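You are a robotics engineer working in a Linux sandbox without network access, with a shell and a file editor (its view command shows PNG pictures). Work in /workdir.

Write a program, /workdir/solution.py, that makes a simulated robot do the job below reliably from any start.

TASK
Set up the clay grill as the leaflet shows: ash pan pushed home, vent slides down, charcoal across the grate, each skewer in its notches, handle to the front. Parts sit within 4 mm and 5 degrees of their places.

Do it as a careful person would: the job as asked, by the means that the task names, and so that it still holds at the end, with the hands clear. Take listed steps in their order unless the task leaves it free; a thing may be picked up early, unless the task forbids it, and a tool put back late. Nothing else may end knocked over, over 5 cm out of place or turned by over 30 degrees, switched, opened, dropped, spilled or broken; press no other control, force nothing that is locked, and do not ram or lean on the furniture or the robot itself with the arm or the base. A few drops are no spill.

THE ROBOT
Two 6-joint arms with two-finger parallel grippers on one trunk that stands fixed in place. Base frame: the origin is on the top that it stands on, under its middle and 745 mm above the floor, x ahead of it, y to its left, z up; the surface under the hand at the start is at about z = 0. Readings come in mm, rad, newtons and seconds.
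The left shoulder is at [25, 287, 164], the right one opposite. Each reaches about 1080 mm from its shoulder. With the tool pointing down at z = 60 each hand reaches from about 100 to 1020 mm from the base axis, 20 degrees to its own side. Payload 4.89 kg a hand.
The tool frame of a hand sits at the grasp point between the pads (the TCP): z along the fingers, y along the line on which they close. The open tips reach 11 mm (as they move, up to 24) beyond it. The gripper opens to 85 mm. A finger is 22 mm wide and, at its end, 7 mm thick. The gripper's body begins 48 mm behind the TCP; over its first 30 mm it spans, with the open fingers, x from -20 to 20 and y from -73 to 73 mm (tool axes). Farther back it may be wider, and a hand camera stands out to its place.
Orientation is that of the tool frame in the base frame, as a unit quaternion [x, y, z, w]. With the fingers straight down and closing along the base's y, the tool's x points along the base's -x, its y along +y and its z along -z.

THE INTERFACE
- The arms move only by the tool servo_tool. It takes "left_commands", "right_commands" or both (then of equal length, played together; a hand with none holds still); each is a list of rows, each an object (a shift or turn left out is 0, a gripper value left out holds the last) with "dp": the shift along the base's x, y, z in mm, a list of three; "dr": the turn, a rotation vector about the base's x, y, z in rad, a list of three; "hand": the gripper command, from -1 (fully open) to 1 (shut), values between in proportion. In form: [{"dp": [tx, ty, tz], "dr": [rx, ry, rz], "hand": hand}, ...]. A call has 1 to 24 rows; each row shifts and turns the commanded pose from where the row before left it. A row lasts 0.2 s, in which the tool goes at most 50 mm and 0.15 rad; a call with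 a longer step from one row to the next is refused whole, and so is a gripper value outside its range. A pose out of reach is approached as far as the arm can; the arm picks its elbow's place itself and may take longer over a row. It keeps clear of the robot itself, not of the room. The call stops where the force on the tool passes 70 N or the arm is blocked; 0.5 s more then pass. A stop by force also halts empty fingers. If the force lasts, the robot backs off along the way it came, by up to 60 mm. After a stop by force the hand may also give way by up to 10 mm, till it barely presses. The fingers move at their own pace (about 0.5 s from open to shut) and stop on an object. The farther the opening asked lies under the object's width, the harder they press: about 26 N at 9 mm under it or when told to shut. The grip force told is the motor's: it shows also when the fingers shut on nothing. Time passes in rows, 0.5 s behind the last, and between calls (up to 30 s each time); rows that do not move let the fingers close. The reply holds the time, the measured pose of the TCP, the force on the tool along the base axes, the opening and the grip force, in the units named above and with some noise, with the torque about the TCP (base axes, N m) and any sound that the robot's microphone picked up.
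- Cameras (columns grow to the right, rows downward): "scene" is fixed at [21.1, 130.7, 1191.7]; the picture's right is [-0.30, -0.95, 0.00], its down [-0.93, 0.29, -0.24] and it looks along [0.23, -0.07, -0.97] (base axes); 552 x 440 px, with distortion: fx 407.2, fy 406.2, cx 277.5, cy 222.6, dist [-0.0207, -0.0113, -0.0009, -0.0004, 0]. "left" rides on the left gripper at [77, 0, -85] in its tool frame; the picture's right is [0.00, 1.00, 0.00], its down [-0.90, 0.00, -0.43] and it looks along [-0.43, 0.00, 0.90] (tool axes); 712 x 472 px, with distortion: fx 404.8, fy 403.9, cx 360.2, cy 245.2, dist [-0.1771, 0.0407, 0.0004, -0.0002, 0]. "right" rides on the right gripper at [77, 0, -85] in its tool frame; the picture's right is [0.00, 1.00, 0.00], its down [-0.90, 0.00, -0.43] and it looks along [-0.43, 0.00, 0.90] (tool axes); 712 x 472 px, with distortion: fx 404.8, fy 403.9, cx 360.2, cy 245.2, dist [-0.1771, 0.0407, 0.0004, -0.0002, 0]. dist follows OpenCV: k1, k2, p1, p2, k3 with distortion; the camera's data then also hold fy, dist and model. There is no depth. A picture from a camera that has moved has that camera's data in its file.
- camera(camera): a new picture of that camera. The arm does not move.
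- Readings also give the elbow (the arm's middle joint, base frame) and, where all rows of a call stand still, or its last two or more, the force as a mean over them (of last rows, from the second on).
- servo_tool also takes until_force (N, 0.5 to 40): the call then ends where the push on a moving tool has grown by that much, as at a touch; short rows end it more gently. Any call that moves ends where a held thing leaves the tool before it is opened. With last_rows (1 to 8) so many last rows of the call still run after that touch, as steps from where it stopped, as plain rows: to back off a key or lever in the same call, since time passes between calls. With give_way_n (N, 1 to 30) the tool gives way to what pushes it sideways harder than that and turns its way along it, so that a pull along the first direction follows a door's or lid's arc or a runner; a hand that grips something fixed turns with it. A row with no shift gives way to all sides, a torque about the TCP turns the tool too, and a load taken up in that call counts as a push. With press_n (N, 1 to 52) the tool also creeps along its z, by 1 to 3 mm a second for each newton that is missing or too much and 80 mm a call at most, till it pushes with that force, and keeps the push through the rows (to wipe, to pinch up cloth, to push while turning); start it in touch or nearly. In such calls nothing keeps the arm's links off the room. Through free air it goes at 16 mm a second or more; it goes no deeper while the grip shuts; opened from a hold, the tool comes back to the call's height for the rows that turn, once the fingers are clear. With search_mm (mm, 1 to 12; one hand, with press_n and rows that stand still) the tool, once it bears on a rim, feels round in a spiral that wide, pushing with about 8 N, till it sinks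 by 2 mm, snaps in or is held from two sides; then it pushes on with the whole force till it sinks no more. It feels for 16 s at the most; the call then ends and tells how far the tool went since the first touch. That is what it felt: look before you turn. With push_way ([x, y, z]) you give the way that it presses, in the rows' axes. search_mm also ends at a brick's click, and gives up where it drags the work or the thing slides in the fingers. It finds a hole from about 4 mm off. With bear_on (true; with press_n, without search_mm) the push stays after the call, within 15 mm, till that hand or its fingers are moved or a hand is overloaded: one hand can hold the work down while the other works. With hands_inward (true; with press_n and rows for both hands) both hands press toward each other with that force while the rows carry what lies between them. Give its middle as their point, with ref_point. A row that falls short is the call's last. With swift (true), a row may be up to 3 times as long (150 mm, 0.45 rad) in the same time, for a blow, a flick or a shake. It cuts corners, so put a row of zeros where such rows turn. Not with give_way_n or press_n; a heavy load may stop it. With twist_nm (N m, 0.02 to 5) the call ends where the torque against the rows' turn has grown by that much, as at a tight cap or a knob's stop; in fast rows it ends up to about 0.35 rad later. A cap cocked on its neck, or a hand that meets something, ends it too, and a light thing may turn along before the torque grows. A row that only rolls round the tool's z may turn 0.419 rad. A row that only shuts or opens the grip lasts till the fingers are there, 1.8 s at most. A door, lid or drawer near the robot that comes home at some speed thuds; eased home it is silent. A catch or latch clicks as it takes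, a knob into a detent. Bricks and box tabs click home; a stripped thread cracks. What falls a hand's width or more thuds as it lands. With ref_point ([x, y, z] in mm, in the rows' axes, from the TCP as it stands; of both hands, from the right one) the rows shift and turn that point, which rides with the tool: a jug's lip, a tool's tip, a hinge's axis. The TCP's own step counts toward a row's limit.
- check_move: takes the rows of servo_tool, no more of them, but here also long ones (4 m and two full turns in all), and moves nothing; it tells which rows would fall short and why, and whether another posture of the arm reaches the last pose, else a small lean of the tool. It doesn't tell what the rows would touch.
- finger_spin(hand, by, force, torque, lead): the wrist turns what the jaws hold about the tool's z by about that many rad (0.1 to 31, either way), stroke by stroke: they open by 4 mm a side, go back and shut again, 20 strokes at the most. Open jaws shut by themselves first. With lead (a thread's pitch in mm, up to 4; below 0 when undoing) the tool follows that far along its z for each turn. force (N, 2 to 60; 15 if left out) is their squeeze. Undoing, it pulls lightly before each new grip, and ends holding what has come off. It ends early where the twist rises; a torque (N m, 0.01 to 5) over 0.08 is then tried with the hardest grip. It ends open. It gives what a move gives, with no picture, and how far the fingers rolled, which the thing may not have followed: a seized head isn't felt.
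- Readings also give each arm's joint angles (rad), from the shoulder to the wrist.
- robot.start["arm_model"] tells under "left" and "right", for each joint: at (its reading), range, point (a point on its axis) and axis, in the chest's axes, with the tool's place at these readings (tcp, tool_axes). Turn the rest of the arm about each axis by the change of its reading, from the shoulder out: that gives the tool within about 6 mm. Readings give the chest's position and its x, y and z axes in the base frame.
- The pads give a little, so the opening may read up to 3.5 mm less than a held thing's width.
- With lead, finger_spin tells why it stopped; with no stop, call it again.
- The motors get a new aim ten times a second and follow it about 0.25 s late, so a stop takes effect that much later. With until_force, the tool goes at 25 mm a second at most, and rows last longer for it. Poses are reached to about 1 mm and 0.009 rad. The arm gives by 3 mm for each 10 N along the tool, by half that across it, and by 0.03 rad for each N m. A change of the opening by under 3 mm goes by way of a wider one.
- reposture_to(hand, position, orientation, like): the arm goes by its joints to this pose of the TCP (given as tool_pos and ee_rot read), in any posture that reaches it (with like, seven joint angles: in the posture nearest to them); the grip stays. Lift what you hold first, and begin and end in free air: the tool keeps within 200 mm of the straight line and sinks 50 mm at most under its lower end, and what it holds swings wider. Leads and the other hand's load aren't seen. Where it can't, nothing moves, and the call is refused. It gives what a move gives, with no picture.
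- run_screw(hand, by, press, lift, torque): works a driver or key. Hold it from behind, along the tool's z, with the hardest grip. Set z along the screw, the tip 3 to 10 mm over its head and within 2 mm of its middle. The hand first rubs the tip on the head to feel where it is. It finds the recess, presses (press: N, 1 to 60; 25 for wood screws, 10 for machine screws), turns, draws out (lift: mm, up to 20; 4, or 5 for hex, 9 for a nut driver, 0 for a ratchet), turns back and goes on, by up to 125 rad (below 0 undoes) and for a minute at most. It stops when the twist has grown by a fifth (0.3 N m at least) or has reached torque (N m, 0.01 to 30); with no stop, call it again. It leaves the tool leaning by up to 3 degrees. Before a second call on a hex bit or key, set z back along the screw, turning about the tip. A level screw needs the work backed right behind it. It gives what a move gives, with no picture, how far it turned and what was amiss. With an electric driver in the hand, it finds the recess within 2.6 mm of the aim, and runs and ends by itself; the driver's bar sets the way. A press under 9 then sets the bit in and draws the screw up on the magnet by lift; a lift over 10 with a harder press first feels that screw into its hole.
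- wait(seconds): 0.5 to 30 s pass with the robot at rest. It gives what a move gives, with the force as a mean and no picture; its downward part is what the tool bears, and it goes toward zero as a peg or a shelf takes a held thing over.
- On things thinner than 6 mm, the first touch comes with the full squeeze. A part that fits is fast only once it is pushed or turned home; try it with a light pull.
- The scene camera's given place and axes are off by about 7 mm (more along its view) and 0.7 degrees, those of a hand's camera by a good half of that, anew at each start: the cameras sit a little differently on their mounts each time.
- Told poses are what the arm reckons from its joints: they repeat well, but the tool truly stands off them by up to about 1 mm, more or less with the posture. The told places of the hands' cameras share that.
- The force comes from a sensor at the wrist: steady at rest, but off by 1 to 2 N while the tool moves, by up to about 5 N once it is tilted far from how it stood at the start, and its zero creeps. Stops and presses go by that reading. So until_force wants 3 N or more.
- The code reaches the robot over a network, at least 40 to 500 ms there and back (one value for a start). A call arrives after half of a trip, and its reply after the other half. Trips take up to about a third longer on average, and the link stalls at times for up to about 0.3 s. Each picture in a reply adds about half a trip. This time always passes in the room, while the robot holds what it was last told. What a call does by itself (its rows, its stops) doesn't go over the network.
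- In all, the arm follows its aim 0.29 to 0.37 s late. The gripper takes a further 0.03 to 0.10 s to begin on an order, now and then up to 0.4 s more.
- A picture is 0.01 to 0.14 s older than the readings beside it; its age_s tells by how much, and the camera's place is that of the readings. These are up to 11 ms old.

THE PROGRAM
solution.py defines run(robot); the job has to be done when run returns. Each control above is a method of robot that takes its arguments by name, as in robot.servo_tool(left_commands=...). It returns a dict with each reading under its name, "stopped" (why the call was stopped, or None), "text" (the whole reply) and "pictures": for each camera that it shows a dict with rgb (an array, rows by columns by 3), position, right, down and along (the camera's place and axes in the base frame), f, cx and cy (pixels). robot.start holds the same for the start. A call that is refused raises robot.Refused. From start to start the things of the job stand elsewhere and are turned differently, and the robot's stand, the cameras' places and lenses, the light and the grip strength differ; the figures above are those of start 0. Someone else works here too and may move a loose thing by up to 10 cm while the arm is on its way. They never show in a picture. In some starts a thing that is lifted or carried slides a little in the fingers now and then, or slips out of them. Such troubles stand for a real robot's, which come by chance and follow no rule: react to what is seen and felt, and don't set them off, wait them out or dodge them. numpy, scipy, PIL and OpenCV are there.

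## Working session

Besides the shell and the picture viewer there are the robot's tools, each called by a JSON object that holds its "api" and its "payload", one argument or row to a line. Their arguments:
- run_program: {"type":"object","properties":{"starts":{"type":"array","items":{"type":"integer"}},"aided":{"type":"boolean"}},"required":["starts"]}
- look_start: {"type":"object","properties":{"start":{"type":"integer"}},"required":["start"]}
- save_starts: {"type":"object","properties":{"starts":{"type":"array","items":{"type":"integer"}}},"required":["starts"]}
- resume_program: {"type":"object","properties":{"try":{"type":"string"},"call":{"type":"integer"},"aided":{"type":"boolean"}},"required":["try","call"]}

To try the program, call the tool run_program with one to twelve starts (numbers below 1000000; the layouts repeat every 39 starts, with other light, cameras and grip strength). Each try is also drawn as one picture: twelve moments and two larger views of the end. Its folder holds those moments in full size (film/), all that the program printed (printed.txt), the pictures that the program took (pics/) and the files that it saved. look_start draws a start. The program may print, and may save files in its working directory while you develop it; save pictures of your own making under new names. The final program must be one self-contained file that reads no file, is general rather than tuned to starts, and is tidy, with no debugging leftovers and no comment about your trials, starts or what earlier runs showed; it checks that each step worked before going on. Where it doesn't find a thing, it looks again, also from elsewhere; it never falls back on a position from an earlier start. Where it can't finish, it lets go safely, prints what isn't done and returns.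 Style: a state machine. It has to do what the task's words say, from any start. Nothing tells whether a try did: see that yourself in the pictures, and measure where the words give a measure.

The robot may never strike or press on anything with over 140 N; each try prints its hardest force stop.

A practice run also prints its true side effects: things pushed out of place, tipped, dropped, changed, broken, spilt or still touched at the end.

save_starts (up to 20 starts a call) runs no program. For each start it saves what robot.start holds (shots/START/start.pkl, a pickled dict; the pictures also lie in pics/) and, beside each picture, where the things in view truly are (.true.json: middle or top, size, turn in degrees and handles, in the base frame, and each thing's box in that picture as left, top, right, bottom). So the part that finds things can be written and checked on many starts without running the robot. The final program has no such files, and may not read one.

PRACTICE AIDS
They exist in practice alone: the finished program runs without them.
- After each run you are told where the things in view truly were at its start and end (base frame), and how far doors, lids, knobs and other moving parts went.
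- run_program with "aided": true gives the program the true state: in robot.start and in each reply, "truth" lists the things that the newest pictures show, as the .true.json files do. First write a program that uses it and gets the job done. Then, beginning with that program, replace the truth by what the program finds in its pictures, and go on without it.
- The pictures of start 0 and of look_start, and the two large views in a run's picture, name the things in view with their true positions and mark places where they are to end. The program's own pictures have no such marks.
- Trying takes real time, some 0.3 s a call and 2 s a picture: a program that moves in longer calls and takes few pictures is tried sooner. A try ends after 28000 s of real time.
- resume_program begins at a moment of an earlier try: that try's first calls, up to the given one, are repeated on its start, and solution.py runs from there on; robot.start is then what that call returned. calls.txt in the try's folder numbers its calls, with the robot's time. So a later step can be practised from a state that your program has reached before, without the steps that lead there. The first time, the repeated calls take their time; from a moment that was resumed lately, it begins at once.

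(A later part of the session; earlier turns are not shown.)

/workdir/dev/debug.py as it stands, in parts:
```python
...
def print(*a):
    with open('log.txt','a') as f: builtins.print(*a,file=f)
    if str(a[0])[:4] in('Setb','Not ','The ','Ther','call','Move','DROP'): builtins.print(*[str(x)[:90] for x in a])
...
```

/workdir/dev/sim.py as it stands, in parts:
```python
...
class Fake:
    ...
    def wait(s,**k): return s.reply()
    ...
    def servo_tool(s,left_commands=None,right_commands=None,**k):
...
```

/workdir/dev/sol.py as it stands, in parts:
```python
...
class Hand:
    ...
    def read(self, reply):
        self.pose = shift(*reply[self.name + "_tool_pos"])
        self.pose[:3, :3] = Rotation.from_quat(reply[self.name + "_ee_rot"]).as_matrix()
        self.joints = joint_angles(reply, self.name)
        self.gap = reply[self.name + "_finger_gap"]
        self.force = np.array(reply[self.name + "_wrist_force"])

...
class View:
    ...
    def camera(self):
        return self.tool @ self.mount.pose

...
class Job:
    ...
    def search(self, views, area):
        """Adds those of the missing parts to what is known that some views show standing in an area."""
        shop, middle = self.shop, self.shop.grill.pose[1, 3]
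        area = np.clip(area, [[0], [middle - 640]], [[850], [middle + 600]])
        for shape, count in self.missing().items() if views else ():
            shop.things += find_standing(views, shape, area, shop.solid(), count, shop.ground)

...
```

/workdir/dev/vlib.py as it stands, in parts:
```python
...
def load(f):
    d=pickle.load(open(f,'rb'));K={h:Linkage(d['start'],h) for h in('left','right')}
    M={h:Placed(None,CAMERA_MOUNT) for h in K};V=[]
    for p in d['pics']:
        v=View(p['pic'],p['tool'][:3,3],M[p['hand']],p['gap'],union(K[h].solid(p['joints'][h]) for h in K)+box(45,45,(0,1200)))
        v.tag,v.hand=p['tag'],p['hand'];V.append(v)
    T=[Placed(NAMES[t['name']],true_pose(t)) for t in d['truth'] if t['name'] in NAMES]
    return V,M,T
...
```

```bash
cd /workdir && cat dev/debug.py dev/drops.py dev/only.py dev/ed.py dev/rlib.py dev/pl.py dev/sim.py
```

```text
# ---- development hooks
import pickle, time as _time
np.set_printoptions(precision=1, suppress=True, linewidth=170)
import builtins
def print(*a):
    with open('log.txt','a') as f: builtins.print(*a,file=f)
    if str(a[0])[:4] in('Setb','Not ','The ','Ther','call','Move','DROP'): builtins.print(*[str(x)[:90] for x in a])
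_N={'clay grill':GRILL,'ash pan':PAN,'fire grate':GRATE,'charcoal log':LOG,'rim frame':FRAME,'notched bar':BAR,'vent slide':SLIDE,'dumpling skewer':DUMPLING,'leek skewer':LEEK,'meatball skewer':MEATBALL,'square dish':DISH,'leaflet':LEAFLET}
_D=dict(job=None,state='',n=0,calls=0,t=0.0,truth=[])
def _true(shape,pose):
    c=moved(pose,np.array(shape.solid.edges()).reshape(-1,3));mid=(np.array(shape.solid.edges()).reshape(-1,3));mid=moved(pose,(mid.min(0)+mid.max(0))/2)
    T=[t for t in _D['truth'] if _N.get(t['name']) is shape]
    if not T: return ''
    t=min(T,key=lambda t:np.linalg.norm(mid-t['centre']))
    dy=(yaw_of(pose)/DEG-t['yaw']+180/len(shape.turns))%(360/len(shape.turns))-180/len(shape.turns)
    return f"vs truth {mid-t['centre']} yaw {dy:.1f} tilt {math.degrees(math.acos(min(1,pose[2,2]))):.1f}/{t['tilt']}"
def _where(r,h):
    j=_D['job']
    try:
        T=shift(*r[h+'_tool_pos']);T[:3,:3]=Rotation.from_quat(r[h+'_ee_rot']).as_matrix()
        d,r2=difference(j.plan.goal.place,inverse(j.shop.base(j.plan.goal))@T@j.plan.hand.load.pose);return f'{d} {r2/DEG}'
    except Exception: return ''
_seen=[]
def _watch():
    j=_D['job'];first=not _seen
    for t in _D['truth']:
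        if t['name'] in _N and not any(n==t['name'] and np.linalg.norm(np.subtract(c,t['centre']))<3.5 for n,c in _seen):
            _seen.append((t['name'],t['centre']))
            if sum(n==t['name'] for n,c in _seen)>{'charcoal log':3,'vent slide':2,'notched bar':2}.get(t['name'],1) and not(j.plan and j.plan.thing.shape is _N[t['name']] and _D['state'] in('align','verify')):
                print('   MOVED',_D['state'],t['name'],t['centre'],t['yaw'],'tilt',t['tilt'])
class _Robot:
    def __init__(s,r): s.r=r;s.start=r.start;s.Refused=r.Refused
    def __getattr__(s,k):
        f=getattr(s.r,k)
        def g(**a):
            r=f(**a);_D['calls']+=1;_D['t']=r.get('time',_D['t'])
            if k=='camera': _D['truth']=r.get('truth') or [];_D['pic']=r['pictures'][a['camera']];_watch()
            elif r.get('stopped') or 'sound' in r['text'].lower():
                h='left' if 'left_commands' in a else 'right'
                print('      stop:',(r.get('stopped') or '').replace('the force on the tool changed by as much as was asked; the commanded pose now lies on the row\'s line, as far along as the tool got','touch'),np.array(r[h+'_wrist_force']),'at',_where(r,h),[l for l in r['text'].split('\n') if 'sound' in l.lower()])
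            return r
        return g
_look=Workshop.look
def _look2(shop,hand):
    v=_look(shop,hand);_D['n']+=1;v.n=_D['n']
    pic=dict(_D['pic']);pic['rgb']=cv2.imencode('.png',pic['rgb'])[1]
    idx=lambda t:(t.shape.name,t.pose.copy(),t.held)
    pickle.dump(dict(pic=pic,hand=hand.name,tool=hand.pose,gap=hand.gap,mount=hand.mount.pose,arms=(v.arms.poses,v.arms.halves),truth=_D['truth'],state=_D['state'],
        joints={h.name:h.joints for h in shop.hands},seated={k:shop.things.index(t) for k,t in shop.seated.items()},lead=_D.get('lead'),things=[idx(t) for t in shop.things+[h.load for h in shop.hands if h.load]]),open(f'v{v.n:03}.pkl','wb'))
    return v
Workshop.look=_look2
_depth=[0]
def _logged(f):
    def g(views,thing,solid,spread,*a):
        before=thing.pose.copy();_depth[0]+=1;s=f(views,thing,solid,spread,*a);_depth[0]-=1
        if not _depth[0] and _D['state'] not in('find_parts','sweep') and not _D.get('quiet') and thing.shape is not PADS:
            d,r=difference(before,thing.pose);P=views[-1].tool@thing.pose if thing.held else thing.pose
            print(f"    fit v{[v.n for v in views]} {thing.shape.name}{' held' if thing.held else ''} s={s.share:.2f} last={np.array(support(views[-1:],thing,solid)).round(2).tolist()} d={d} r={r/DEG}",_true(thing.shape,P))
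        return s
    return g
locate=_logged(locate);refit=_logged(refit)
def _wrap(name):
    f=getattr(Job,name)
    def g(job):
        known=[id(t) for t in job.shop.things];_D['state']=name;t0=_time.process_time();r=f(job);p=job.plan
        if name=='choose' and r==job.approach:
            z=p.grip.tool[:3,2];print(f"[{_D['calls']} t={_D['t']:.0f}] PLAN {p.thing.shape.name} at {p.thing.pose[:3,3]} -> {p.goal.name or p.goal.place[:2,3]} {p.hand.name} lean {math.degrees(math.acos(-z[2])):.0f} x {p.grip.tool[:3,0]} open {p.grip.opening} cost {p.cost:.1f} cpu {_time.process_time()-t0:.1f}")
        if name=='grip': print('    gap',p.hand.gap)
        if name=='seat' and r==job.release:
            B=job.shop.base(p.goal);d,r2=difference(p.goal.place,inverse(B)@p.hand.pose@p.hand.load.pose);print('    seated off',d,r2/DEG,'force',p.hand.force,'tries',job.tries)
        if name=='seat' and r!=job.release: print('    not seated, try',job.tries)
        if name=='verify' and p.goal.name:
            d,r2=difference(p.goal.place,inverse(job.shop.grill.pose)@p.thing.pose);print('    VERIFY',p.goal.name,d,r2/DEG)
        if name in('inspect','sweep','make_room','review','sight_grill'): print(f"[{_D['calls']} t={_D['t']:.0f}] {name} up to v{_D['n']}",[f'{t.shape.name} {_true(t.shape,t.pose)}' for t in job.shop.things if id(t) not in known],[s.name for s in job.missing()])
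        if name in('find_parts','inspect'): print('   found',[(t.shape.name[:6],*t.pose[:2,3].round().astype(int).tolist(),round(yaw_of(t.pose)/DEG)) for t in job.shop.things if id(t) not in known],f'cpu {_time.process_time()-t0:.1f}')
        return r
    setattr(Job,name,g)
for _n in 'survey find_grill calibrate find_front find_parts inspect sweep make_room sight_grill free_hand choose approach grip carry align seat release verify recover let_go review finish'.split():
    if hasattr(Job,_n): _wrap(_n)
def _quiet(name):
    f=getattr(Job,name)
    def g(*a):
        _D['quiet']=1
        try: return f(*a)
        finally: _D['quiet']=0
    setattr(Job,name,g)
_quiet('hunt');_quiet('search')
_lose=Job.lose
def _lose2(job,t): _D['lead']=(t.shape.name,t.pose.copy());_lose(job,t)
Job.lose=_lose2
def run(robot):
    _D['job']=Job(_Robot(robot));_D['job'].run();print('calls',_D['calls'],'pics',_D['n'],'time',_D['t'],'cpu',_time.process_time())


# ---- practice drops
_rng=np.random.default_rng(int(abs(_time.time()))%100000)
_dropped=set()
DROP_CHANCE={PAN:0.3,GRATE:0.4,FRAME:0.4}
_carry=Job.carry
def _carry2(job):
    p=job.plan
    if not p.goal.name or p.goal.name in _dropped: return _carry(job)
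    _dropped.add(p.goal.name)
    if _rng.random()>DROP_CHANCE.get(p.goal.shape,0.5): return _carry(job)
    hand=p.hand;legs=[];move=hand.move
    hand.move=lambda path,**k:legs.append(path)
    try: _carry(job)
    finally: del hand.move
    path=stepwise([hand.aim]+[q for l in legs for q in l],40)
    k=max(2,int(round(_rng.random()**0.7*(len(path)-1))))
    if k>2: hand.move(path[1:k-1])
    rows=[dict(dp=a.tolist(),dr=b.tolist(),hand=float(np.clip(1-2*(p.grip.width+25)/85,-1,1))) for a,b in (difference(*q) for q in zip(path[k-2:k],path[k-1:k+1]))]
    hand.send(rows);hand.set_gap(0)
    P=hand.pose@hand.load.pose
    print('DROP',p.goal.name,f'{k}/{len(path)-1}',moved(inverse(job.shop.grill.pose),P[:3,3]).round())
    raise Setback('dropped')
Job.carry=_carry2
del GOALS[1:7]
def sub(p,*pairs):
    s=open(p).read()
    for a,b in pairs:
        assert s.count(a)==1,(p,a,s.count(a))
        s=s.replace(a,b)
    open(p,'w').write(s)
def between(p,a,b,new):
    s=open(p).read();i=s.index(a);j=s.index(b,i) if b else len(s)
    open(p,'w').write(s[:i]+new+s[j:])
from vlib import *
SH={s.name:s for s in NAMES.values()}
def rview(run,n):
    f=glob.glob(f'/workdir/runs/{run}/v{n:03}.pkl')[0];d=pickle.load(open(f,'rb'))
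    pic=dict(d['pic']);pic['rgb']=cv2.imdecode(pic['rgb'],1)
    v=View(pic,d['tool'][:3,3],Placed(None,d['mount']),d['gap'],Solid(*d['arms']));v.d=d;v.hand=d['hand'];v.n=n
    v.things=[Placed(SH[a],b,c) for a,b,c in d['things']]
    v.truth=[Placed(NAMES[t['name']],true_pose(t)) for t in d['truth'] if t['name'] in NAMES]
    return v
def montage(ims,cols,out='/workdir/dev/a.png'):
    while len(ims)%cols: ims.append(np.zeros_like(ims[0]))
    cv2.imwrite(out,np.vstack([np.hstack(ims[i:i+cols]) for i in range(0,len(ims),cols)]))
if __name__=='__main__':
    run=sys.argv[1];mode=sys.argv[2];ns=list(map(int,sys.argv[3:]));ims=[]
    for n in ns:
        v=rview(run,n);im=overlay(v,[t for t in {'t':v.truth,'b':v.things,'n':[]}[mode] if t.shape is not LEAFLET],1.0 if len(ns)<7 else 0.7)
        cv2.putText(im,f"{n} {v.d['state']} {v.hand}",(5,20),0,0.6,(0,255,255),2);ims.append(im)
    montage(ims,1 if len(ns)==1 else 2 if len(ns)<7 else 3)
def survey_views(run,upto=14):
    V=[rview(run,n) for n in range(1,upto+1)];M={}
    for n in range(upto+1,60):
        d=pickle.load(open(f'/workdir/runs/{run}/v{n:03}.pkl','rb'));M.setdefault(d['hand'],Placed(None,d['mount']))
        if len(M)==2: break
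    for v in V: v.mount=M.get(v.hand,v.mount)
    return V
from sim import *
from rlib import rview,glob
def job_from(run,n=None):
    n=n or len(glob.glob(f'/workdir/runs/{run}/v*.pkl'));v=rview(run,n);k=int(run.split('start')[1])%39
    r=Fake(pickle.load(open(f'/workdir/shots/{k}/start.pkl','rb')));job=Job(r);r.job=job;shop=job.shop
    shop.things=[t for t in v.things if not t.held];shop.grill=shop.all(GRILL)[0];shop.leaflet=shop.all(LEAFLET)[0];shop.fence();job.surveyed=True
    for g in GOALS:
        for t in shop.all(g.shape):
            if math.dist(t.pose[:3,3],(shop.grill.pose@g.place)[:3,3])<8: shop.seated[g.name]=t
    return job
def why(arm,solid,tool,gaps,other=None):
    j=arm.solve(tool)
    if j is None: return 'noIK'
    sh,up,fo,wr=arm.balls(j);hand=moved_balls(tool,np.vstack([hand_balls(g) for g in gaps]));bulk=hand[hand[:,3]>5];links=np.r_[up,fo,wr]
    d=dict(h_up=ball_gap(bulk,up)-38,h_sh=ball_gap(bulk,sh)-20,wr=ball_gap(wr,np.r_[sh,up])-36,room=solid.gap(hand),links=solid.gap(links)-10)
    if other is not None: d['other']=ball_gap(np.r_[links,bulk],other)-45
    k=min(d,key=d.get);return f'{k}:{d[k]:.0f}'
if __name__=='__main__':
  for run in sys.argv[1:]:
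    job=job_from(run);shop=job.shop;goal=next(g for g in GOALS if g.name not in shop.seated)
    for t in shop.loose(goal.shape):
        print(run,goal.name,t.pose[:3,3],yaw_of(t.pose)/DEG)
        for hand in shop.hands:
            o=shop.other(hand);rows=Counter()
            for g in GRIPS[t.shape]:
                room,poses=pick_room(hand.arm,shop.room(t),t,g)
                if room>1.5:
                    w=max((min((why(hand.arm,Solid(),p,[85],o.balls(J)) for p in (poses[0],*poses[-2:])),key=lambda s:float(s.split(':')[1])) for J in PARKS),key=lambda s:float(s.split(':')[1]))
                    rows['ok '+w+' wait=%d'%job.planner.can_wait(hand,poses)]+=1
                else: rows['/'.join(why(hand.arm,shop.room(t),p,[g.opening]) for p in(poses[0],poses[-1]))]+=1
            print('  ',hand.name,dict(rows))
    print('  plan',job.planner.next_move(goal) is not None)
def with_arms(run,n):
    job=job_from(run,n);v=rview(run,n);shop=job.shop;r=job.robot
    for i,h in enumerate(shop.hands):
        if h.name==v.hand: J=h.arm.solve(v.d['tool'])
        else:
            from scipy.optimize import least_squares
            J=min((least_squares(lambda j:(h.arm.solid(j).poses[:,:3,3]-v.arms.poses[8*i:8*i+8,:3,3]).ravel(),p) for p in PARKS),key=lambda s:s.cost).x
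        r.J[h.name]=J;r.P[h.name]=h.arm.tool(J);h.read(r.reply());h.aim=h.pose
    return job
def terms(hand,other,tool):
    j=hand.arm.solve(tool);sh,up,fo,wr=hand.arm.balls(j);H=moved_balls(tool,hand_balls(85.0));bulk=H[H[:,3]>5];links=np.r_[up,fo,wr]
    return j.round(2),tool[:3,3].round(),np.round([ball_gap(bulk,up),ball_gap(bulk,sh),ball_gap(wr,np.r_[sh,up]),ball_gap(np.r_[links,bulk],other.balls(other.joints)),MAST.gap(np.r_[links,bulk],200)])
"""planning-level simulation: python3 sim.py [-v] N.."""
import sol
from p1 import *
class Fake:
    class Refused(Exception): pass
    def __init__(s,start):
        s.start=start;s.K={h:Linkage(start,h) for h in('left','right')};s.rows=0
        s.P={h:Hand(s,h).pose for h in s.K};s.gap={h:85.0 for h in s.K};s.J={h:joint_angles(start,h) for h in s.K}
    def reply(s,stop=None):
        r={'stopped':stop,'text':''}
        for h in s.K:
            r[h+'_tool_pos']=s.P[h][:3,3];r[h+'_ee_rot']=Rotation.from_matrix(s.P[h][:3,:3]).as_quat();r[h+'_finger_gap']=s.gap[h]
            r[h+'_joint angles']=np.insert(s.J[h],2,0);r[h+'_wrist_force']=[0,0,0]
        return r
    def wait(s,**k): return s.reply()
    def check_move(s,**k): return s.reply()
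    def servo_tool(s,left_commands=None,right_commands=None,**k):
        h='left' if left_commands else 'right'
        for row in left_commands or right_commands:
            s.rows+=1
            if 'hand' in row:
                g=42.5*(1-row['hand']);s.gap[h]=g if g>0.5 or not s.job.plan else s.job.plan.grip.width
            if 'dp' in row:
                P=turn(row['dr'],1)@s.P[h];P[:3,3]=s.P[h][:3,3]+row['dp'];J=s.K[h].solve(P)
                if J is None or s.K[h].slack(J)<-0.05 or np.abs(J-s.J[h]).max()>0.9: return s.reply('fell short (sim)')
                s.P[h]=P;s.J[h]=J
        return s.reply()
def desc(p):
    z=p.grip.tool[:3,2]
    return f'{p.hand.name[0]}{round(math.degrees(math.acos(-z[2])))}/{p.cost:.0f}'
def simulate(n,out,edit=None):
    shop0=shop_for(n);r=Fake(shop0.robot.start);job=Job(r);r.job=job;shop=job.shop
    shop.things=shop0.things;shop.grill,shop.leaflet=shop0.grill,shop0.leaflet;shop.fence()
    if edit: edit(shop)
    sol.locate=sol.refit=sol.support=lambda *a:Support(1.0,100);sol.calibrate_by_grill=lambda *a:1.0
    Workshop.look=lambda s,h:type('V',(),dict(mount=h.mount))()
    sol.print=lambda *a:out.append('<'+' '.join(map(str,a))+'>')
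    job.survey();job.calibrate();job.surveyed=True
    for s,k in job.missing().items():
        PARTS[s]-=k
        for g in [g for g in GOALS if g.shape is s][-k:]: shop.seated[g.name]=Placed(s,shop.grill.pose@g.place)
    if not hasattr(Job,'_choose'): Job._choose=Job.choose
    def choose(j):
        r=Job._choose(j);p=j.plan
        if r==j.make_room: out.append(f'push{j.planner.push_needed()}')
        if r==j.approach: out.append(p.goal.name.split()[-1][:3]+':'+desc(p) if p.goal.name else f'[{p.thing.shape.name.split()[-1]} {desc(p)} ->{p.goal.place[:2,3].round()}]')
        return r
    Job.choose=choose
    job.survey=job.choose
    job.run();return job
if __name__=='__main__':
  P0=PARTS.copy()
  for n in map(int,sys.argv[1:]):
    out=[];t0=time.time();PARTS.clear();PARTS.update(P0);job=simulate(n,out)
    print(n,round(time.time()-t0),job.robot.rows,' '.join(out).replace('<The grill is set up.>','OK'),flush=True)
```

```bash
cd /workdir && cat solution.py | tail -40; for r in 020 021 022 023; do echo == $r; cat runs/${r}_start23/printed.txt | tail -12 | cut -c1-400; done; grep -n "meatball" runs/019_start23/log.txt | head -20; grep -n "gap" runs/019_start23/log.txt
```

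```text
def run(robot):
    def g(gap):
        r=robot.servo_tool(left_commands=[{"hand":1-2*gap/85}]);print(gap,r['left_finger_gap'],r['left_grasp_force'],r['time'],[l for l in r['text'].split('\n') if 'sound' in l])
    g(1.5)
    r=robot.wait(seconds=1);print(r['left_finger_gap'],r['left_grasp_force'])
    r=robot.servo_tool(left_commands=[{"dp":[0,0,10]}]*4);print(r['stopped'],r['left_finger_gap'],r['left_grasp_force'])
    r=robot.servo_tool(left_commands=[{"dp":[0,-40,0]}]*3+[{"dp":[0,40,0]}]*3);print(r['stopped'],r['left_finger_gap'],r['left_grasp_force'])
    r=robot.camera(camera='left');print([t for t in r['truth'] if 'meat' in t['name']])
== 020
left_elbow: [201.9, 148.0, 457.9]
right_tool_pos: [383.4, -478.5, 454.1]
right_ee_rot: [0.297, 0.955, 0.002, 0.0]
right_wrist_force: [-0.4, 0.5, 0.4]
right_ft_torque: [-0.07, -0.05, 0.01]
right_finger_gap: 85.1
right_grasp_force: 0.1
right_joint angles: [-0.602, -0.401, 0.0, 1.604, 1.203, 1.567, 0.003]
right_elbow: [-72.8, -320.1, 554.9]
left joints allow a turn about the tool's z of: [0.873, -5.061]
chest position: [-0.1, 0.1, 164.0]
chest axes: [[1.0, 0.0, 0.0], [0.0, 1.0, 0.0], [0.0, 0.0, 1.0]]
== 021
left_elbow: [132.9, 319.0, 569.9]
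right_tool_pos: [383.4, -478.5, 454.0]
right_ee_rot: [0.297, 0.955, 0.002, 0.0]
right_wrist_force: [-0.3, 0.1, 0.3]
right_ft_torque: [-0.02, -0.03, 0.01]
right_finger_gap: 85.1
right_grasp_force: 0.1
right_joint angles: [-0.602, -0.401, 0.0, 1.604, 1.203, 1.567, 0.003]
right_elbow: [-72.8, -320.1, 554.9]
left joints allow a turn about the tool's z of: [0.698, -5.236]
chest position: [-0.1, 0.1, 164.0]
chest axes: [[1.0, 0.0, 0.0], [0.0, 1.0, 0.0], [0.0, 0.0, 1.0]]
== 022
right_tool_pos: [383.3, -478.3, 454.1]
right_ee_rot: [0.298, 0.955, 0.002, 0.0]
right_wrist_force: [-0.1, 0.7, 0.7]
right_mean force: [-0.17, 0.59, 0.42]
right_ft_torque: [-0.1, -0.01, 0.01]
right_finger_gap: 85.1
right_grasp_force: 0.1
right_joint angles: [-0.602, -0.401, 0.0, 1.604, 1.203, 1.567, 0.003]
right_elbow: [-72.8, -320.0, 554.9]
left joints allow a turn about the tool's z of: [0.873, -5.061]
chest position: [-0.1, 0.1, 164.0]
chest axes: [[1.0, 0.0, 0.0], [0.0, 1.0, 0.0], [0.0, 0.0, 1.0]]
== 023
1.5 2.9 39.3 700.6 []
2.9 39.0
None 2.9 39.3
None 2.9 38.9
[{'name': 'meatball skewer', 'centre': [426.0, -312.0, 58.0], 'size': [26.0, 177.0, 26.0], 'yaw': -90.0, 'tilt': 1, 'foot_top_z': [44.0, 71.0]}]
150:[364 t=673] PLAN meatball skewer at [ 442.5 -313.    18. ] -> meatball skewer left lean 10 x [-0.   1.   0.2] open 22 cost 4.9 cpu 1.1
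151:    fit v[81] meatball skewer s=0.97 last=[0.97, 91.16] d=[0.  0.1 0.3] r=[ 0.  0. -0.] vs truth [0.  0.1 0.3] yaw 0.1 tilt 0.0/0
152:    fit v[81, 82] meatball skewer s=0.98 last=[0.96, 82.0] d=[-0.3  0.2  1.1] r=[ 0.  0. -0.] vs truth [-0.3  0.3  1.4] yaw 0.1 tilt 0.0/0
154:    fit v[83] meatball skewer held s=0.88 last=[0.88, 56.0] d=[ 0.2  0.6 10.3] r=[ 0.2 -3.7  0.8] vs truth [ 1.  -0.2 -6.7] yaw -0.8 tilt 4.2/2
156:    fit v[84] meatball skewer held s=0.85 last=[0.85, 56.0] d=[-0.5 -0.3 -0.3] r=[-0.   0.1 -0.1] vs truth [ 1.  -0.2 -7. ] yaw -1.3 tilt 0.4/4
160:    fit v[85, 86] meatball skewer s=0.92 last=[0.93, 108.0] d=[-2.1 -0.7  0.5] r=[-0.2  0.   0.2] vs truth [0.  0.2 0.5] yaw 0.2 tilt 0.2/71
161:    VERIFY meatball skewer [ 0.8 -2.1  1.2] [-0.  -0.2  0.2]
175:    fit v[87, 88, 89] meatball skewer s=0.97 last=[0.94, 107.77] d=[ 0.2 -0.5 -0.7] r=[ 0.1 -0.  -0. ] vs truth [ 0.4 -0.1 -0.2] yaw 0.2 tilt 0.1/71
6:    gap 40.9
15:    gap 8.0
26:    gap 10.1
43:    gap 10.1
56:    gap 69.9
67:    gap 40.9
77:    gap 40.9
87:    gap 40.9
98:    gap 22.0
109:    gap 12.0
120:    gap 12.0
131:    gap 3.2
142:    gap 3.2
153:    gap 2.9
```

```bash
cd /workdir && ls runs/019_start23 | grep -v '^v' ; sed -n 368,380p runs/019_start23/calls.txt | cut -c1-300; python3 - <<'E'
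import json,glob
for f in sorted(glob.glob('/workdir/shots/23/pics/*scene*.true.json')):
    for t in json.load(open(f)):
        if 'skewer' in t['name'] or 'dish' in t['name']: print(t)
E
```

```text
calls.txt
film
film.png
log.txt
pics
printed.txt
solution.py
368 689.6 s servo_tool
369 694.3 s servo_tool
370 694.4 s camera
371 695.8 s servo_tool
372 697.1 s servo_tool
373 697.2 s camera
374 699.5 s servo_tool
375 700.6 s servo_tool
376 701.9 s servo_tool
377 704.4 s servo_tool
378 706.7 s servo_tool
379 707.9 s servo_tool
380 707.9 s cameraTraceback (most recent call last):
  File "<stdin>", line 4, in <module>
TypeError: string indices must be integers, not 'str'
```

```bash
cd /workdir/dev && sed -n 125,162p ../runs/019_start23/log.txt | cut -c1-220; python3 rlib.py 019_start23 n 81 82 83 84; python3 - <<'E'
import json,glob
for f in sorted(glob.glob('/workdir/shots/23/pics/*scene*.true.json')):
    d=json.load(open(f)); print(d.keys())
    for k,v in d.items():
        if isinstance(v,list):
            for t in v:
                if 'skewer' in t['name'] or 'dish' in t['name']: print(t)
        else: print(k,v)
E
```

```text
    fit v[69, 70] rim frame s=0.94 last=[0.9, 200.0] d=[-0.2 -0.   0. ] r=[-0.   0.   0.1] vs truth [ 0.9  0.6 -0.8] yaw 0.0 tilt 0.1/0
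    fit v[69, 70] notched bar s=0.98 last=[0.97, 240.18] d=[ 0.4 -0.3  0.4] r=[-0.  -0.1  0.1] vs truth [0.4 0.2 0.4] yaw 0.1 tilt 0.1/0
    VERIFY front bar [0.8 1.8 1.1] [ 0.1 -0.   0.2]
[310 t=573] PLAN dumpling skewer at [ 442.2 -365.1   18. ] -> dumpling skewer left lean 10 x [-0.   1.   0.2] open 22 cost 5.1 cpu 1.4
    fit v[71] dumpling skewer s=0.97 last=[0.97, 89.18] d=[0.3 0.4 0.3] r=[ 0.  0. -0.] vs truth [0.  0.3 0.3] yaw 0.0 tilt 0.0/0
    fit v[71, 72] dumpling skewer s=0.98 last=[0.96, 82.0] d=[-0.4  0.1  1.2] r=[0. 0. 0.] vs truth [-0.4  0.4  1.5] yaw 0.1 tilt 0.0/0
    gap 3.2
    fit v[73] dumpling skewer held s=0.93 last=[0.93, 54.0] d=[ 0.4 -0.1  0.4] r=[-0.1 -0.3 -0.1] vs truth [ 0.2 -0.2  0.5] yaw 0.0 tilt 0.8/0
    fit v[73] rim frame s=0.95 last=[0.95, 94.0] d=[-0.7 -1.   0. ] r=[-0.   0.   0.1] vs truth [ 0.2 -0.4 -0.8] yaw 0.2 tilt 0.1/0
      stop: stopped in row 10 (left hand): touch [-0.2  0.   0. ] at [-0.5 -0.5  1. ] [-0.3 -0.1 -0. ] []
    seated off [-0.5 -0.5  1. ] [-0.3 -0.1 -0. ] force [-0.2  0.   0. ] tries 0
    fit v[74, 75] rim frame s=0.96 last=[0.97, 230.0] d=[ 0.1 -0.   0. ] r=[ 0. -0. -0.] vs truth [ 0.3 -0.4 -0.8] yaw 0.1 tilt 0.1/0
    fit v[74, 75] dumpling skewer s=0.96 last=[0.97, 108.0] d=[-0.7 -0.2 -0.1] r=[ 0.2 -0.4  0.1] vs truth [ 0.1  0.3 -0.2] yaw 0.1 tilt 0.4/23
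    VERIFY dumpling skewer [ 0.2 -0.7  0.6] [0.4 0.2 0.1]
[338 t=624] PLAN leek skewer at [ 429.9 -485.9   11. ] -> leek skewer right lean 20 x [-0.   0.9  0.3] open 22 cost 3.8 cpu 0.8
    fit v[76] leek skewer s=0.97 last=[0.97, 103.52] d=[-0.  -0.   0.6] r=[ 0.  0. -0.] vs truth [-0.  -0.2  0.6] yaw 0.1 tilt 0.0/1
    fit v[76, 77] leek skewer s=0.99 last=[0.97, 95.0] d=[ 0.2 -0.   0.5] r=[0. 0. 0.] vs truth [ 0.1 -0.2  1. ] yaw 0.1 tilt 0.0/1
    gap 3.2
    fit v[78] leek skewer held s=0.85 last=[0.85, 67.0] d=[-0.9 -0.7  0.6] r=[ 0.  -0.4 -0.6] vs truth [-0.3  0.9  0.2] yaw 0.8 tilt 0.9/1
    fit v[78] rim frame s=0.83 last=[0.83, 165.0] d=[-0.6 -0.9  0. ] r=[ 0. -0. -0.] vs truth [-0.3 -1.3 -0.8] yaw 0.1 tilt 0.1/0
      stop: stopped in row 10 (right hand): touch [-0.9 -0.2  2.1] at [-0.7 -0.7  0.6] [-0.2  0.1  0.3] []
    seated off [-0.7 -0.7  0.6] [-0.2  0.1  0.3] force [-0.9 -0.2  2.1] tries 0
    fit v[79, 80] rim frame s=0.98 last=[0.98, 319.21] d=[0.1 1.4 0. ] r=[ 0. -0. -0.] vs truth [-0.2  0.1 -0.8] yaw 0.1 tilt 0.1/0
    fit v[79, 80] leek skewer s=0.97 last=[0.98, 120.99] d=[-1.   0.7 -0.1] r=[-0.2 -0.2  0.2] vs truth [-1.1 -0.3 -0.2] yaw 0.1 tilt 0.3/68
    VERIFY leek skewer [-0.7 -1.   0.6] [ 0.2 -0.1  0.2]
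[364 t=673] PLAN meatball skewer at [ 442.5 -313.    18. ] -> meatball skewer left lean 10 x [-0.   1.   0.2] open 22 cost 4.9 cpu 1.1
    fit v[81] meatball skewer s=0.97 last=[0.97, 91.16] d=[0.  0.1 0.3] r=[ 0.  0. -0.] vs truth [0.  0.1 0.3] yaw 0.1 tilt 0.0/0
    fit v[81, 82] meatball skewer s=0.98 last=[0.96, 82.0] d=[-0.3  0.2  1.1] r=[ 0.  0. -0.] vs truth [-0.3  0.3  1.4] yaw 0.1 tilt 0.0/0
    gap 2.9
    fit v[83] meatball skewer held s=0.88 last=[0.88, 56.0] d=[ 0.2  0.6 10.3] r=[ 0.2 -3.7  0.8] vs truth [ 1.  -0.2 -6.7] yaw -0.8 tilt 4.2/2
    fit v[83] rim frame s=0.89 last=[0.89, 142.0] d=[ 0.3 -0.3  0. ] r=[-0.   0.   0.1] vs truth [ 0.1 -0.3 -0.8] yaw 0.2 tilt 0.1/0
    fit v[84] meatball skewer held s=0.85 last=[0.85, 56.0] d=[-0.5 -0.3 -0.3] r=[-0.   0.1 -0.1] vs truth [ 1.  -0.2 -7. ] yaw -1.3 tilt 0.4/4
    fit v[84] rim frame s=0.96 last=[0.96, 96.0] d=[-0.1  0.   0. ] r=[ 0.  0. -0.] vs truth [ 0.  -0.2 -0.8] yaw 0.1 tilt 0.1/0
    seated off [-0.  -0.8 -4.4] [-0.4  0.3 -0.3] force [ 0.1  0.1 -1.1] tries 0
    fit v[85, 86] rim frame s=0.94 last=[0.96, 231.0] d=[0.3 0.2 0. ] r=[ 0. -0.  0.] vs truth [ 0.3  0.  -0.8] yaw 0.2 tilt 0.1/0
    fit v[85, 86] meatball skewer s=0.92 last=[0.93, 108.0] d=[-2.1 -0.7  0.5] r=[-0.2  0.   0.2] vs truth [0.  0.2 0.5] yaw 0.2 tilt 0.2/71
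    VERIFY meatball skewer [ 0.8 -2.1  1.2] [-0.  -0.2  0.2]
    fit v[87, 88, 89] rim frame s=0.98 last=[0.99, 372.49] d=[0.2 0.1 0. ] r=[ 0. -0. -0.] vs truth [ 0.5  0.1 -0.8] yaw 0.2 tilt 0.1/0
dict_keys(['time_s', 'things'])
time_s 0.0
{'name': 'dumpling skewer', 'centre': [426.0, -365.0, 18.0], 'size': [26.0, 177.0, 26.0], 'yaw': -90.0, 'tilt': 0, 'foot_top_z': [5.0, 31.0], 'box': [403, 157, 435, 225]}
{'name': 'leek skewer', 'centre': [441.0, -498.0, 11.0], 'size': [22.0, 177.0, 22.0], 'yaw': 42.0, 'tilt': 1, 'foot_top_z': [-2.0, 24.0], 'box': [452, 139, 482, 199]}
{'name': 'meatball skewer', 'centre': [426.0, -313.0, 18.0], 'size': [26.0, 177.0, 26.0], 'yaw': -90.0, 'tilt': 0, 'foot_top_z': [5.0, 31.0], 'box': [381, 164, 413, 232]}
{'name': 'square dish', 'centre': [427.0, -365.0, 6.0], 'size': [165.0, 185.0, 11.0], 'yaw': -90.0, 'tilt': 0, 'foot_top_z': [0.0, 11.0], 'box': [370, 148, 465, 238]}
```

View /workdir/dev/a.png

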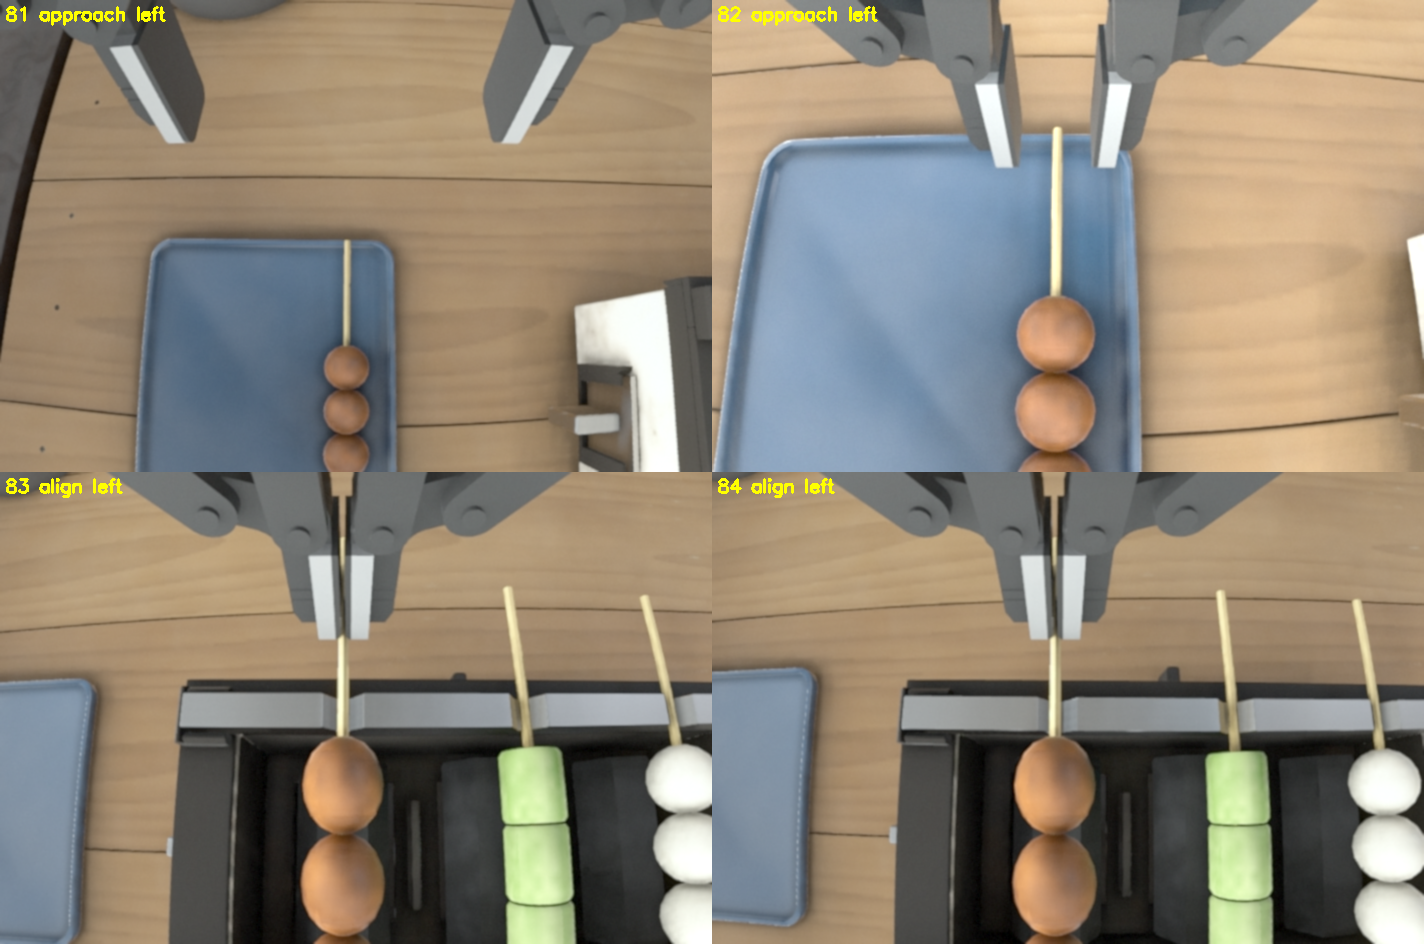

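```bash
cd /workdir/runs && for r in 016* 017* 018* 019*; do python3 - "$r" <<'E'
import sys,re
r=sys.argv[1];out=[];cur=None
try: L=open(r+'/log.txt').read().split('\n')
except Exception: L=[]
for l in L:
    m=re.search(r'PLAN (\w+) (\w+)',l)
    if m: cur=m.group(1)[:4]
    m=re.match(r'\s+gap ([\d.]+)',l)
    if m and cur in('dump','leek','meat','ash','rim'): out.append(f'{cur} {m.group(1)}')
    m=re.search(r'meatball skewer held s=(\S+).*d=\[(.*?)\]',l)
    if m: out.append(f'<{m.group(1)} {m.group(2)}>')
print(r,' '.join(out))
E
done; grep -rhoE "grasp_force: [0-9.]+" 0*/printed.txt | sort | uniq -c | sort -k3 -n | tail
```

```text
016_start15 ash 7.9 rim 22.0
016_start18 ash 8.2 rim 21.8 dump 3.5 leek 3.1 meat 3.1 <0.83 0.3 0.1 3.9> <0.82  0.1  0.  -0.4>
016_start5 ash 8.0 rim 22.0 dump 3.2 leek 3.2 meat 3.2 <0.82 -1.7  0.5 10.1> <0.82 -0.  -0.2  1.5> <0.87  0.2 -0.3  1.5>
017_start19 ash 8.0
017_start2 ash 7.9
017_start21 ash 8.1 rim 22.0 dump 3.2 leek 3.2 meat 3.2 <0.94 0.2 0.2 5.4> <0.95 -0.1  0.   0.6>
017_start3 ash 7.9
017_start35 ash 8.0
017_start37 ash 8.1 rim 22.1 dump 3.6 dump 3.1
017_start6 
017_start8 ash 7.9 rim 22.0 dump 3.6 leek 3.2 meat 3.2 <0.90 -0.2  0.1  3.2> <0.92 -0.1  0.   0.1>
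018_start0 ash 7.9 ash 7.9 ash 7.9
018_start19 ash 8.0
018_start2 ash 7.9 rim 22.0 dump 3.6 leek 3.2 leek 3.2 meat 3.2 <0.95 -1.2 -0.  -0.4>
018_start3 ash 7.9 rim 22.0 dump 3.2 leek 3.2 meat 3.2 <0.93 -0.3  0.1  1.2>
018_start35 ash 8.0 rim 22.1 dump 3.1 leek 3.1 meat 3.1 <0.95 -0.2  0.2  0.6>
018_start37 ash 8.1 rim 21.6 dump 3.6 leek 3.1
018_start38 ash 7.9 ash 7.9 rim 22.0 dump 3.2 leek 2.9 meat 3.2 <0.95 -0.5 -0.1  4.7> <0.95  0.  -0.   0.2>
018_start6 ash 7.9 rim 22.0 dump 3.2 leek 3.2 meat 3.2 <0.93 0.2 0.  4.4> <0.92  0.3 -0.   0.2>
019_start0 ash 7.9 rim 22.1 dump 3.6 leek 3.3 leek 3.3 meat 3.3 <0.91  0.9 -0.2  1.1>
019_start19 ash 8.0 rim 22.0 dump 3.1 leek 3.1 meat 3.1 <0.93 -1.1  0.1  2.4>
019_start23 ash 8.0 rim 22.0 dump 3.2 leek 3.2 meat 2.9 <0.88  0.2  0.6 10.3> <0.85 -0.5 -0.3 -0.3>
019_start29 
019_start3 ash 7.9 rim 22.0 dump 3.2 leek 3.2 meat 3.2 <0.94 -0.3  0.4  6.1> <0.92 0.1 0.  0.2>
019_start37 ash 8.1 rim 22.1 dump 3.1 leek 3.1 leek 3.1 meat 3.1 <0.95 -1.4  0.   1. > ash 8.1
019_start38 ash 7.9 ash 7.9 rim 22.0 dump 3.2 leek 3.2 meat 3.2 <0.95 -1.3 -0.   5.8> <0.95  0.   0.  -0.1>
019_start9 ash 8.0 rim 21.9 dump 3.2 leek 3.2 meat 3.2 <0.94 -0.9 -0.1  1.1> ash 8.0
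      5 grasp_force: 0.1
      1 grasp_force: 0.2
      1 grasp_force: 39.0
      1 grasp_force: 39.8
```

```bash
cd /workdir && cat > solution.py <<'E'
def run(robot):
    def g(gap):
        r=robot.servo_tool(left_commands=[{"hand":1-2*gap/85}]);print(gap,r['left_finger_gap'],r['left_grasp_force'],r['time'])
        return r
    for a in (7,5,4.4,4.0,3.7,3.4,3.1,2.8,2.4):
        r=g(a)
        if r['left_grasp_force']>2: break
    r=robot.wait(seconds=1);print(r['left_finger_gap'],r['left_grasp_force'])
    r=robot.servo_tool(left_commands=[{"dp":[0,0,10]}]*4);print(r['stopped'],r['left_finger_gap'],r['left_grasp_force'])
    r=robot.camera(camera='left');print([t for t in r['truth'] if 'meat' in t['name']])
E
```

```text
(no output)
```

{"api": "resume_program", "payload": {
  "try": "019_start23",
  "call": 374,
  "aided": true
}}

```text
start 23: the program ran to its end; ended at 713 s after 12 calls; force stops 0; side effects: kg meatball broken; kg meatball is still touched; picture: runs/024_start23/film.png
truly, at the start (base frame, mm): clay grill middle [452.0, -38.0, 58.0], turned -92.0 degrees; ash pan middle [282.0, -3.0, 15.0], turned -94.0 degrees; fire grate middle [269.0, 384.0, 11.0], turned 80.0 degrees; charcoal log middle [279.0, -145.0, 18.0], turned -57.0 degrees; charcoal log middle [169.0, -221.0, 18.0], turned 173.0 degrees; charcoal log middle [263.0, -389.0, 18.0], turned -84.0 degrees; vent slide middle [327.0, -231.0, 22.0], turned -57.0 degrees; vent slide middle [434.0, -215.0, 22.0], turned 107.0 degrees; rim frame middle [436.0, 301.0, 13.0], turned -90.0 degrees; notched bar middle [568.0, 255.0, 8.0], turned -86.0 degrees; notched bar middle [635.0, -165.0, 8.0], turned -110.0 degrees; dumpling skewer middle [426.0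, -365.0, 18.0], turned -90.0 degrees; leek skewer middle [441.0, -498.0, 11.0], turned 42.0 degrees; meatball skewer middle [426.0, -313.0, 18.0], turned -90.0 degrees; leaflet middle [696.0, 250.0, 133.0], turned -89.0 degrees; square dish middle [427.0, -365.0, 6.0], turned -90.0 degrees
truly, at the end (base frame, mm): clay grill middle [452.0, -38.0, 58.0], turned -92.0 degrees; ash pan middle [427.0, -37.0, 41.0], turned -92.0 degrees; fire grate middle [452.0, -38.0, 69.0], turned 88.0 degrees; charcoal log middle [456.0, 28.0, 82.0], turned 88.0 degrees; charcoal log middle [452.0, -38.0, 82.0], turned 88.0 degrees; charcoal log middle [450.0, -104.0, 82.0], turned -92.0 degrees; vent slide middle [457.0, 103.0, 52.0], turned 88.0 degrees; vent slide middle [447.0, -179.0, 52.0], turned -92.0 degrees; rim frame middle [453.0, -38.0, 116.0], turned -92.0 degrees; notched bar middle [399.0, -36.0, 127.0], turned -92.0 degrees; notched bar middle [509.0, -39.0, 127.0], turned -92.0 degrees; dumpling skewer middle [437.0, 28.0, 130.0], turned -92.0 degrees; leek skewer middle [435.0, -36.0, 130.0], turned -92.0 degrees; meatball skewer middle [426.0, -313.0, 58.0], turned -90.0 degrees; square dish middle [427.0, -365.0, 6.0], turned -90.0 degrees
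7 6.8 0.0 700.6
5 6.8 0.1 701.5
4.4 4.8 0.0 703.1
4.0 4.8 0.2 704.0
3.7 4.8 0.2 705.0
3.4 4.8 0.1 705.9
3.1 4.8 0.1 706.9
2.8 4.8 0.0 707.8
2.4 2.9 39.5 709.5
2.9 39.3
None 2.9 38.8
[{'name': 'meatball skewer', 'centre': [426.0, -313.0, 58.0], 'size': [26.0, 177.0, 26.0], 'yaw': -90.0, 'tilt': 0, 'foot_top_z': [45.0, 71.0]}]
```

```bash
cd /workdir && cat > solution.py <<'E'
import numpy as np
def run(robot):
    def g(gap,say=True):
        r=robot.servo_tool(left_commands=[{"hand":1-2*gap/85}])
        if say: print(gap,r['left_finger_gap'],r['left_grasp_force'],r['time'])
        return r
    def pic(tag):
        r=robot.camera(camera='left');print(tag,[(t['centre'],t['size'],t['yaw'],t['tilt']) for t in r['truth'] if 'meat' in t['name']])
    def mv(*rows):
        r=robot.servo_tool(left_commands=[{"dp":list(d)} for d in rows]);print(r['stopped'],r['left_tool_pos'],r['left_finger_gap'],r['left_grasp_force']);return r
    mv((0,0,30));g(38,0)
    mv((34,0,0),(34,0,0),(0,0,-14),(0,0,-13))
    pic('before')
    for a in (26,25.5,25,24.5,24,23.5,23,22.5,22):
        r=g(a)
        if r['left_grasp_force']>4.5: break
        g(34,0)
    r=robot.wait(seconds=1);print(r['left_finger_gap'],r['left_grasp_force'])
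    mv(*[(0,0,10)]*6);pic('up')
    mv(*[(0,-40,0)]*3+[(0,40,0)]*3+[(-40,0,0)]*2+[(40,0,0)]*2+[(0,0,40),(0,0,-40)]);pic('shaken')
E
```

```text
(no output)
```

{"api": "resume_program", "payload": {
  "try": "019_start23",
  "call": 374,
  "aided": true
}}

```text
start 23: the program ran to its end; ended at 729 s after 26 calls; force stops 0; side effects: kg meatball is still touched; picture: runs/025_start23/film.png
truly, at the start (base frame, mm): clay grill middle [452.0, -38.0, 58.0], turned -92.0 degrees; ash pan middle [282.0, -3.0, 15.0], turned -94.0 degrees; fire grate middle [269.0, 384.0, 11.0], turned 80.0 degrees; charcoal log middle [279.0, -145.0, 18.0], turned -57.0 degrees; charcoal log middle [169.0, -221.0, 18.0], turned 173.0 degrees; charcoal log middle [263.0, -389.0, 18.0], turned -84.0 degrees; vent slide middle [327.0, -231.0, 22.0], turned -57.0 degrees; vent slide middle [434.0, -215.0, 22.0], turned 107.0 degrees; rim frame middle [436.0, 301.0, 13.0], turned -90.0 degrees; notched bar middle [568.0, 255.0, 8.0], turned -86.0 degrees; notched bar middle [635.0, -165.0, 8.0], turned -110.0 degrees; dumpling skewer middle [426.0, -365.0, 18.0], turned -90.0 degrees; leek skewer middle [441.0, -498.0, 11.0], turned 42.0 degrees; meatball skewer middle [426.0, -313.0, 18.0], turned -90.0 degrees; leaflet middle [696.0, 250.0, 133.0], turned -89.0 degrees; square dish middle [427.0, -365.0, 6.0], turned -90.0 degrees
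truly, at the end (base frame, mm): clay grill middle [452.0, -38.0, 58.0], turned -92.0 degrees; ash pan middle [427.0, -37.0, 41.0], turned -92.0 degrees; fire grate middle [452.0, -38.0, 69.0], turned 88.0 degrees; charcoal log middle [456.0, 28.0, 82.0], turned 88.0 degrees; charcoal log middle [452.0, -38.0, 82.0], turned 88.0 degrees; charcoal log middle [450.0, -104.0, 82.0], turned -92.0 degrees; vent slide middle [457.0, 103.0, 52.0], turned 88.0 degrees; rim frame middle [453.0, -38.0, 116.0], turned -92.0 degrees; notched bar middle [399.0, -36.0, 127.0], turned -92.0 degrees; notched bar middle [509.0, -39.0, 127.0], turned -92.0 degrees; dumpling skewer middle [437.0, 28.0, 130.0], turned -92.0 degrees; leek skewer middle [435.0, -36.0, 130.0], turned -92.0 degrees; meatball skewer middle [425.0, -429.0, 77.0], turned -90.0 degrees; square dish middle [427.0, -365.0, 6.0], turned -90.0 degrees
None [359.0, -312.7, 66.6] 22.4 0.0
None [427.5, -313.2, 39.3] 38.4 0.0
before [([426.0, -313.0, 18.0], [26.0, 177.0, 26.0], -90.0, 0)]
26 26.4 0.4 704.3
25.5 26.0 2.0 706.6
25 26.0 3.4 708.8
24.5 24.9 0.1 711.7
24 24.3 1.9 713.9
23.5 23.9 3.1 716.2
23 23.9 4.4 718.7
22.5 22.8 1.0 722.1
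22 22.8 4.9 724.2
22.8 4.8
None [427.3, -312.9, 100.4] 22.8 4.2
up [([426.0, -313.0, 78.0], [26.0, 177.0, 26.0], -90.0, 0)]
None [426.2, -429.3, 99.2] 22.8 4.2
shaken [([425.0, -429.0, 77.0], [26.0, 177.0, 26.0], -90.0, 0)]
```

```bash
cd /workdir && ls runs/025_start23/pics | tail; python3 - <<'E'
import cv2,glob,numpy as np
fs=sorted(glob.glob('/workdir/runs/025_start23/pics/*left.png'))[-3:]
print(fs)
cv2.imwrite('/workdir/dev/a.png',np.hstack([cv2.resize(cv2.imread(f)[0:400,220:500],None,fx=1.8,fy=1.8,interpolation=cv2.INTER_CUBIC) for f in fs]))
E
```

```text
426_left.json
426_left.png
446_left.json
446_left.png
448_left.json
448_left.png
['/workdir/runs/025_start23/pics/426_left.png', '/workdir/runs/025_start23/pics/446_left.png', '/workdir/runs/025_start23/pics/448_left.png']
```

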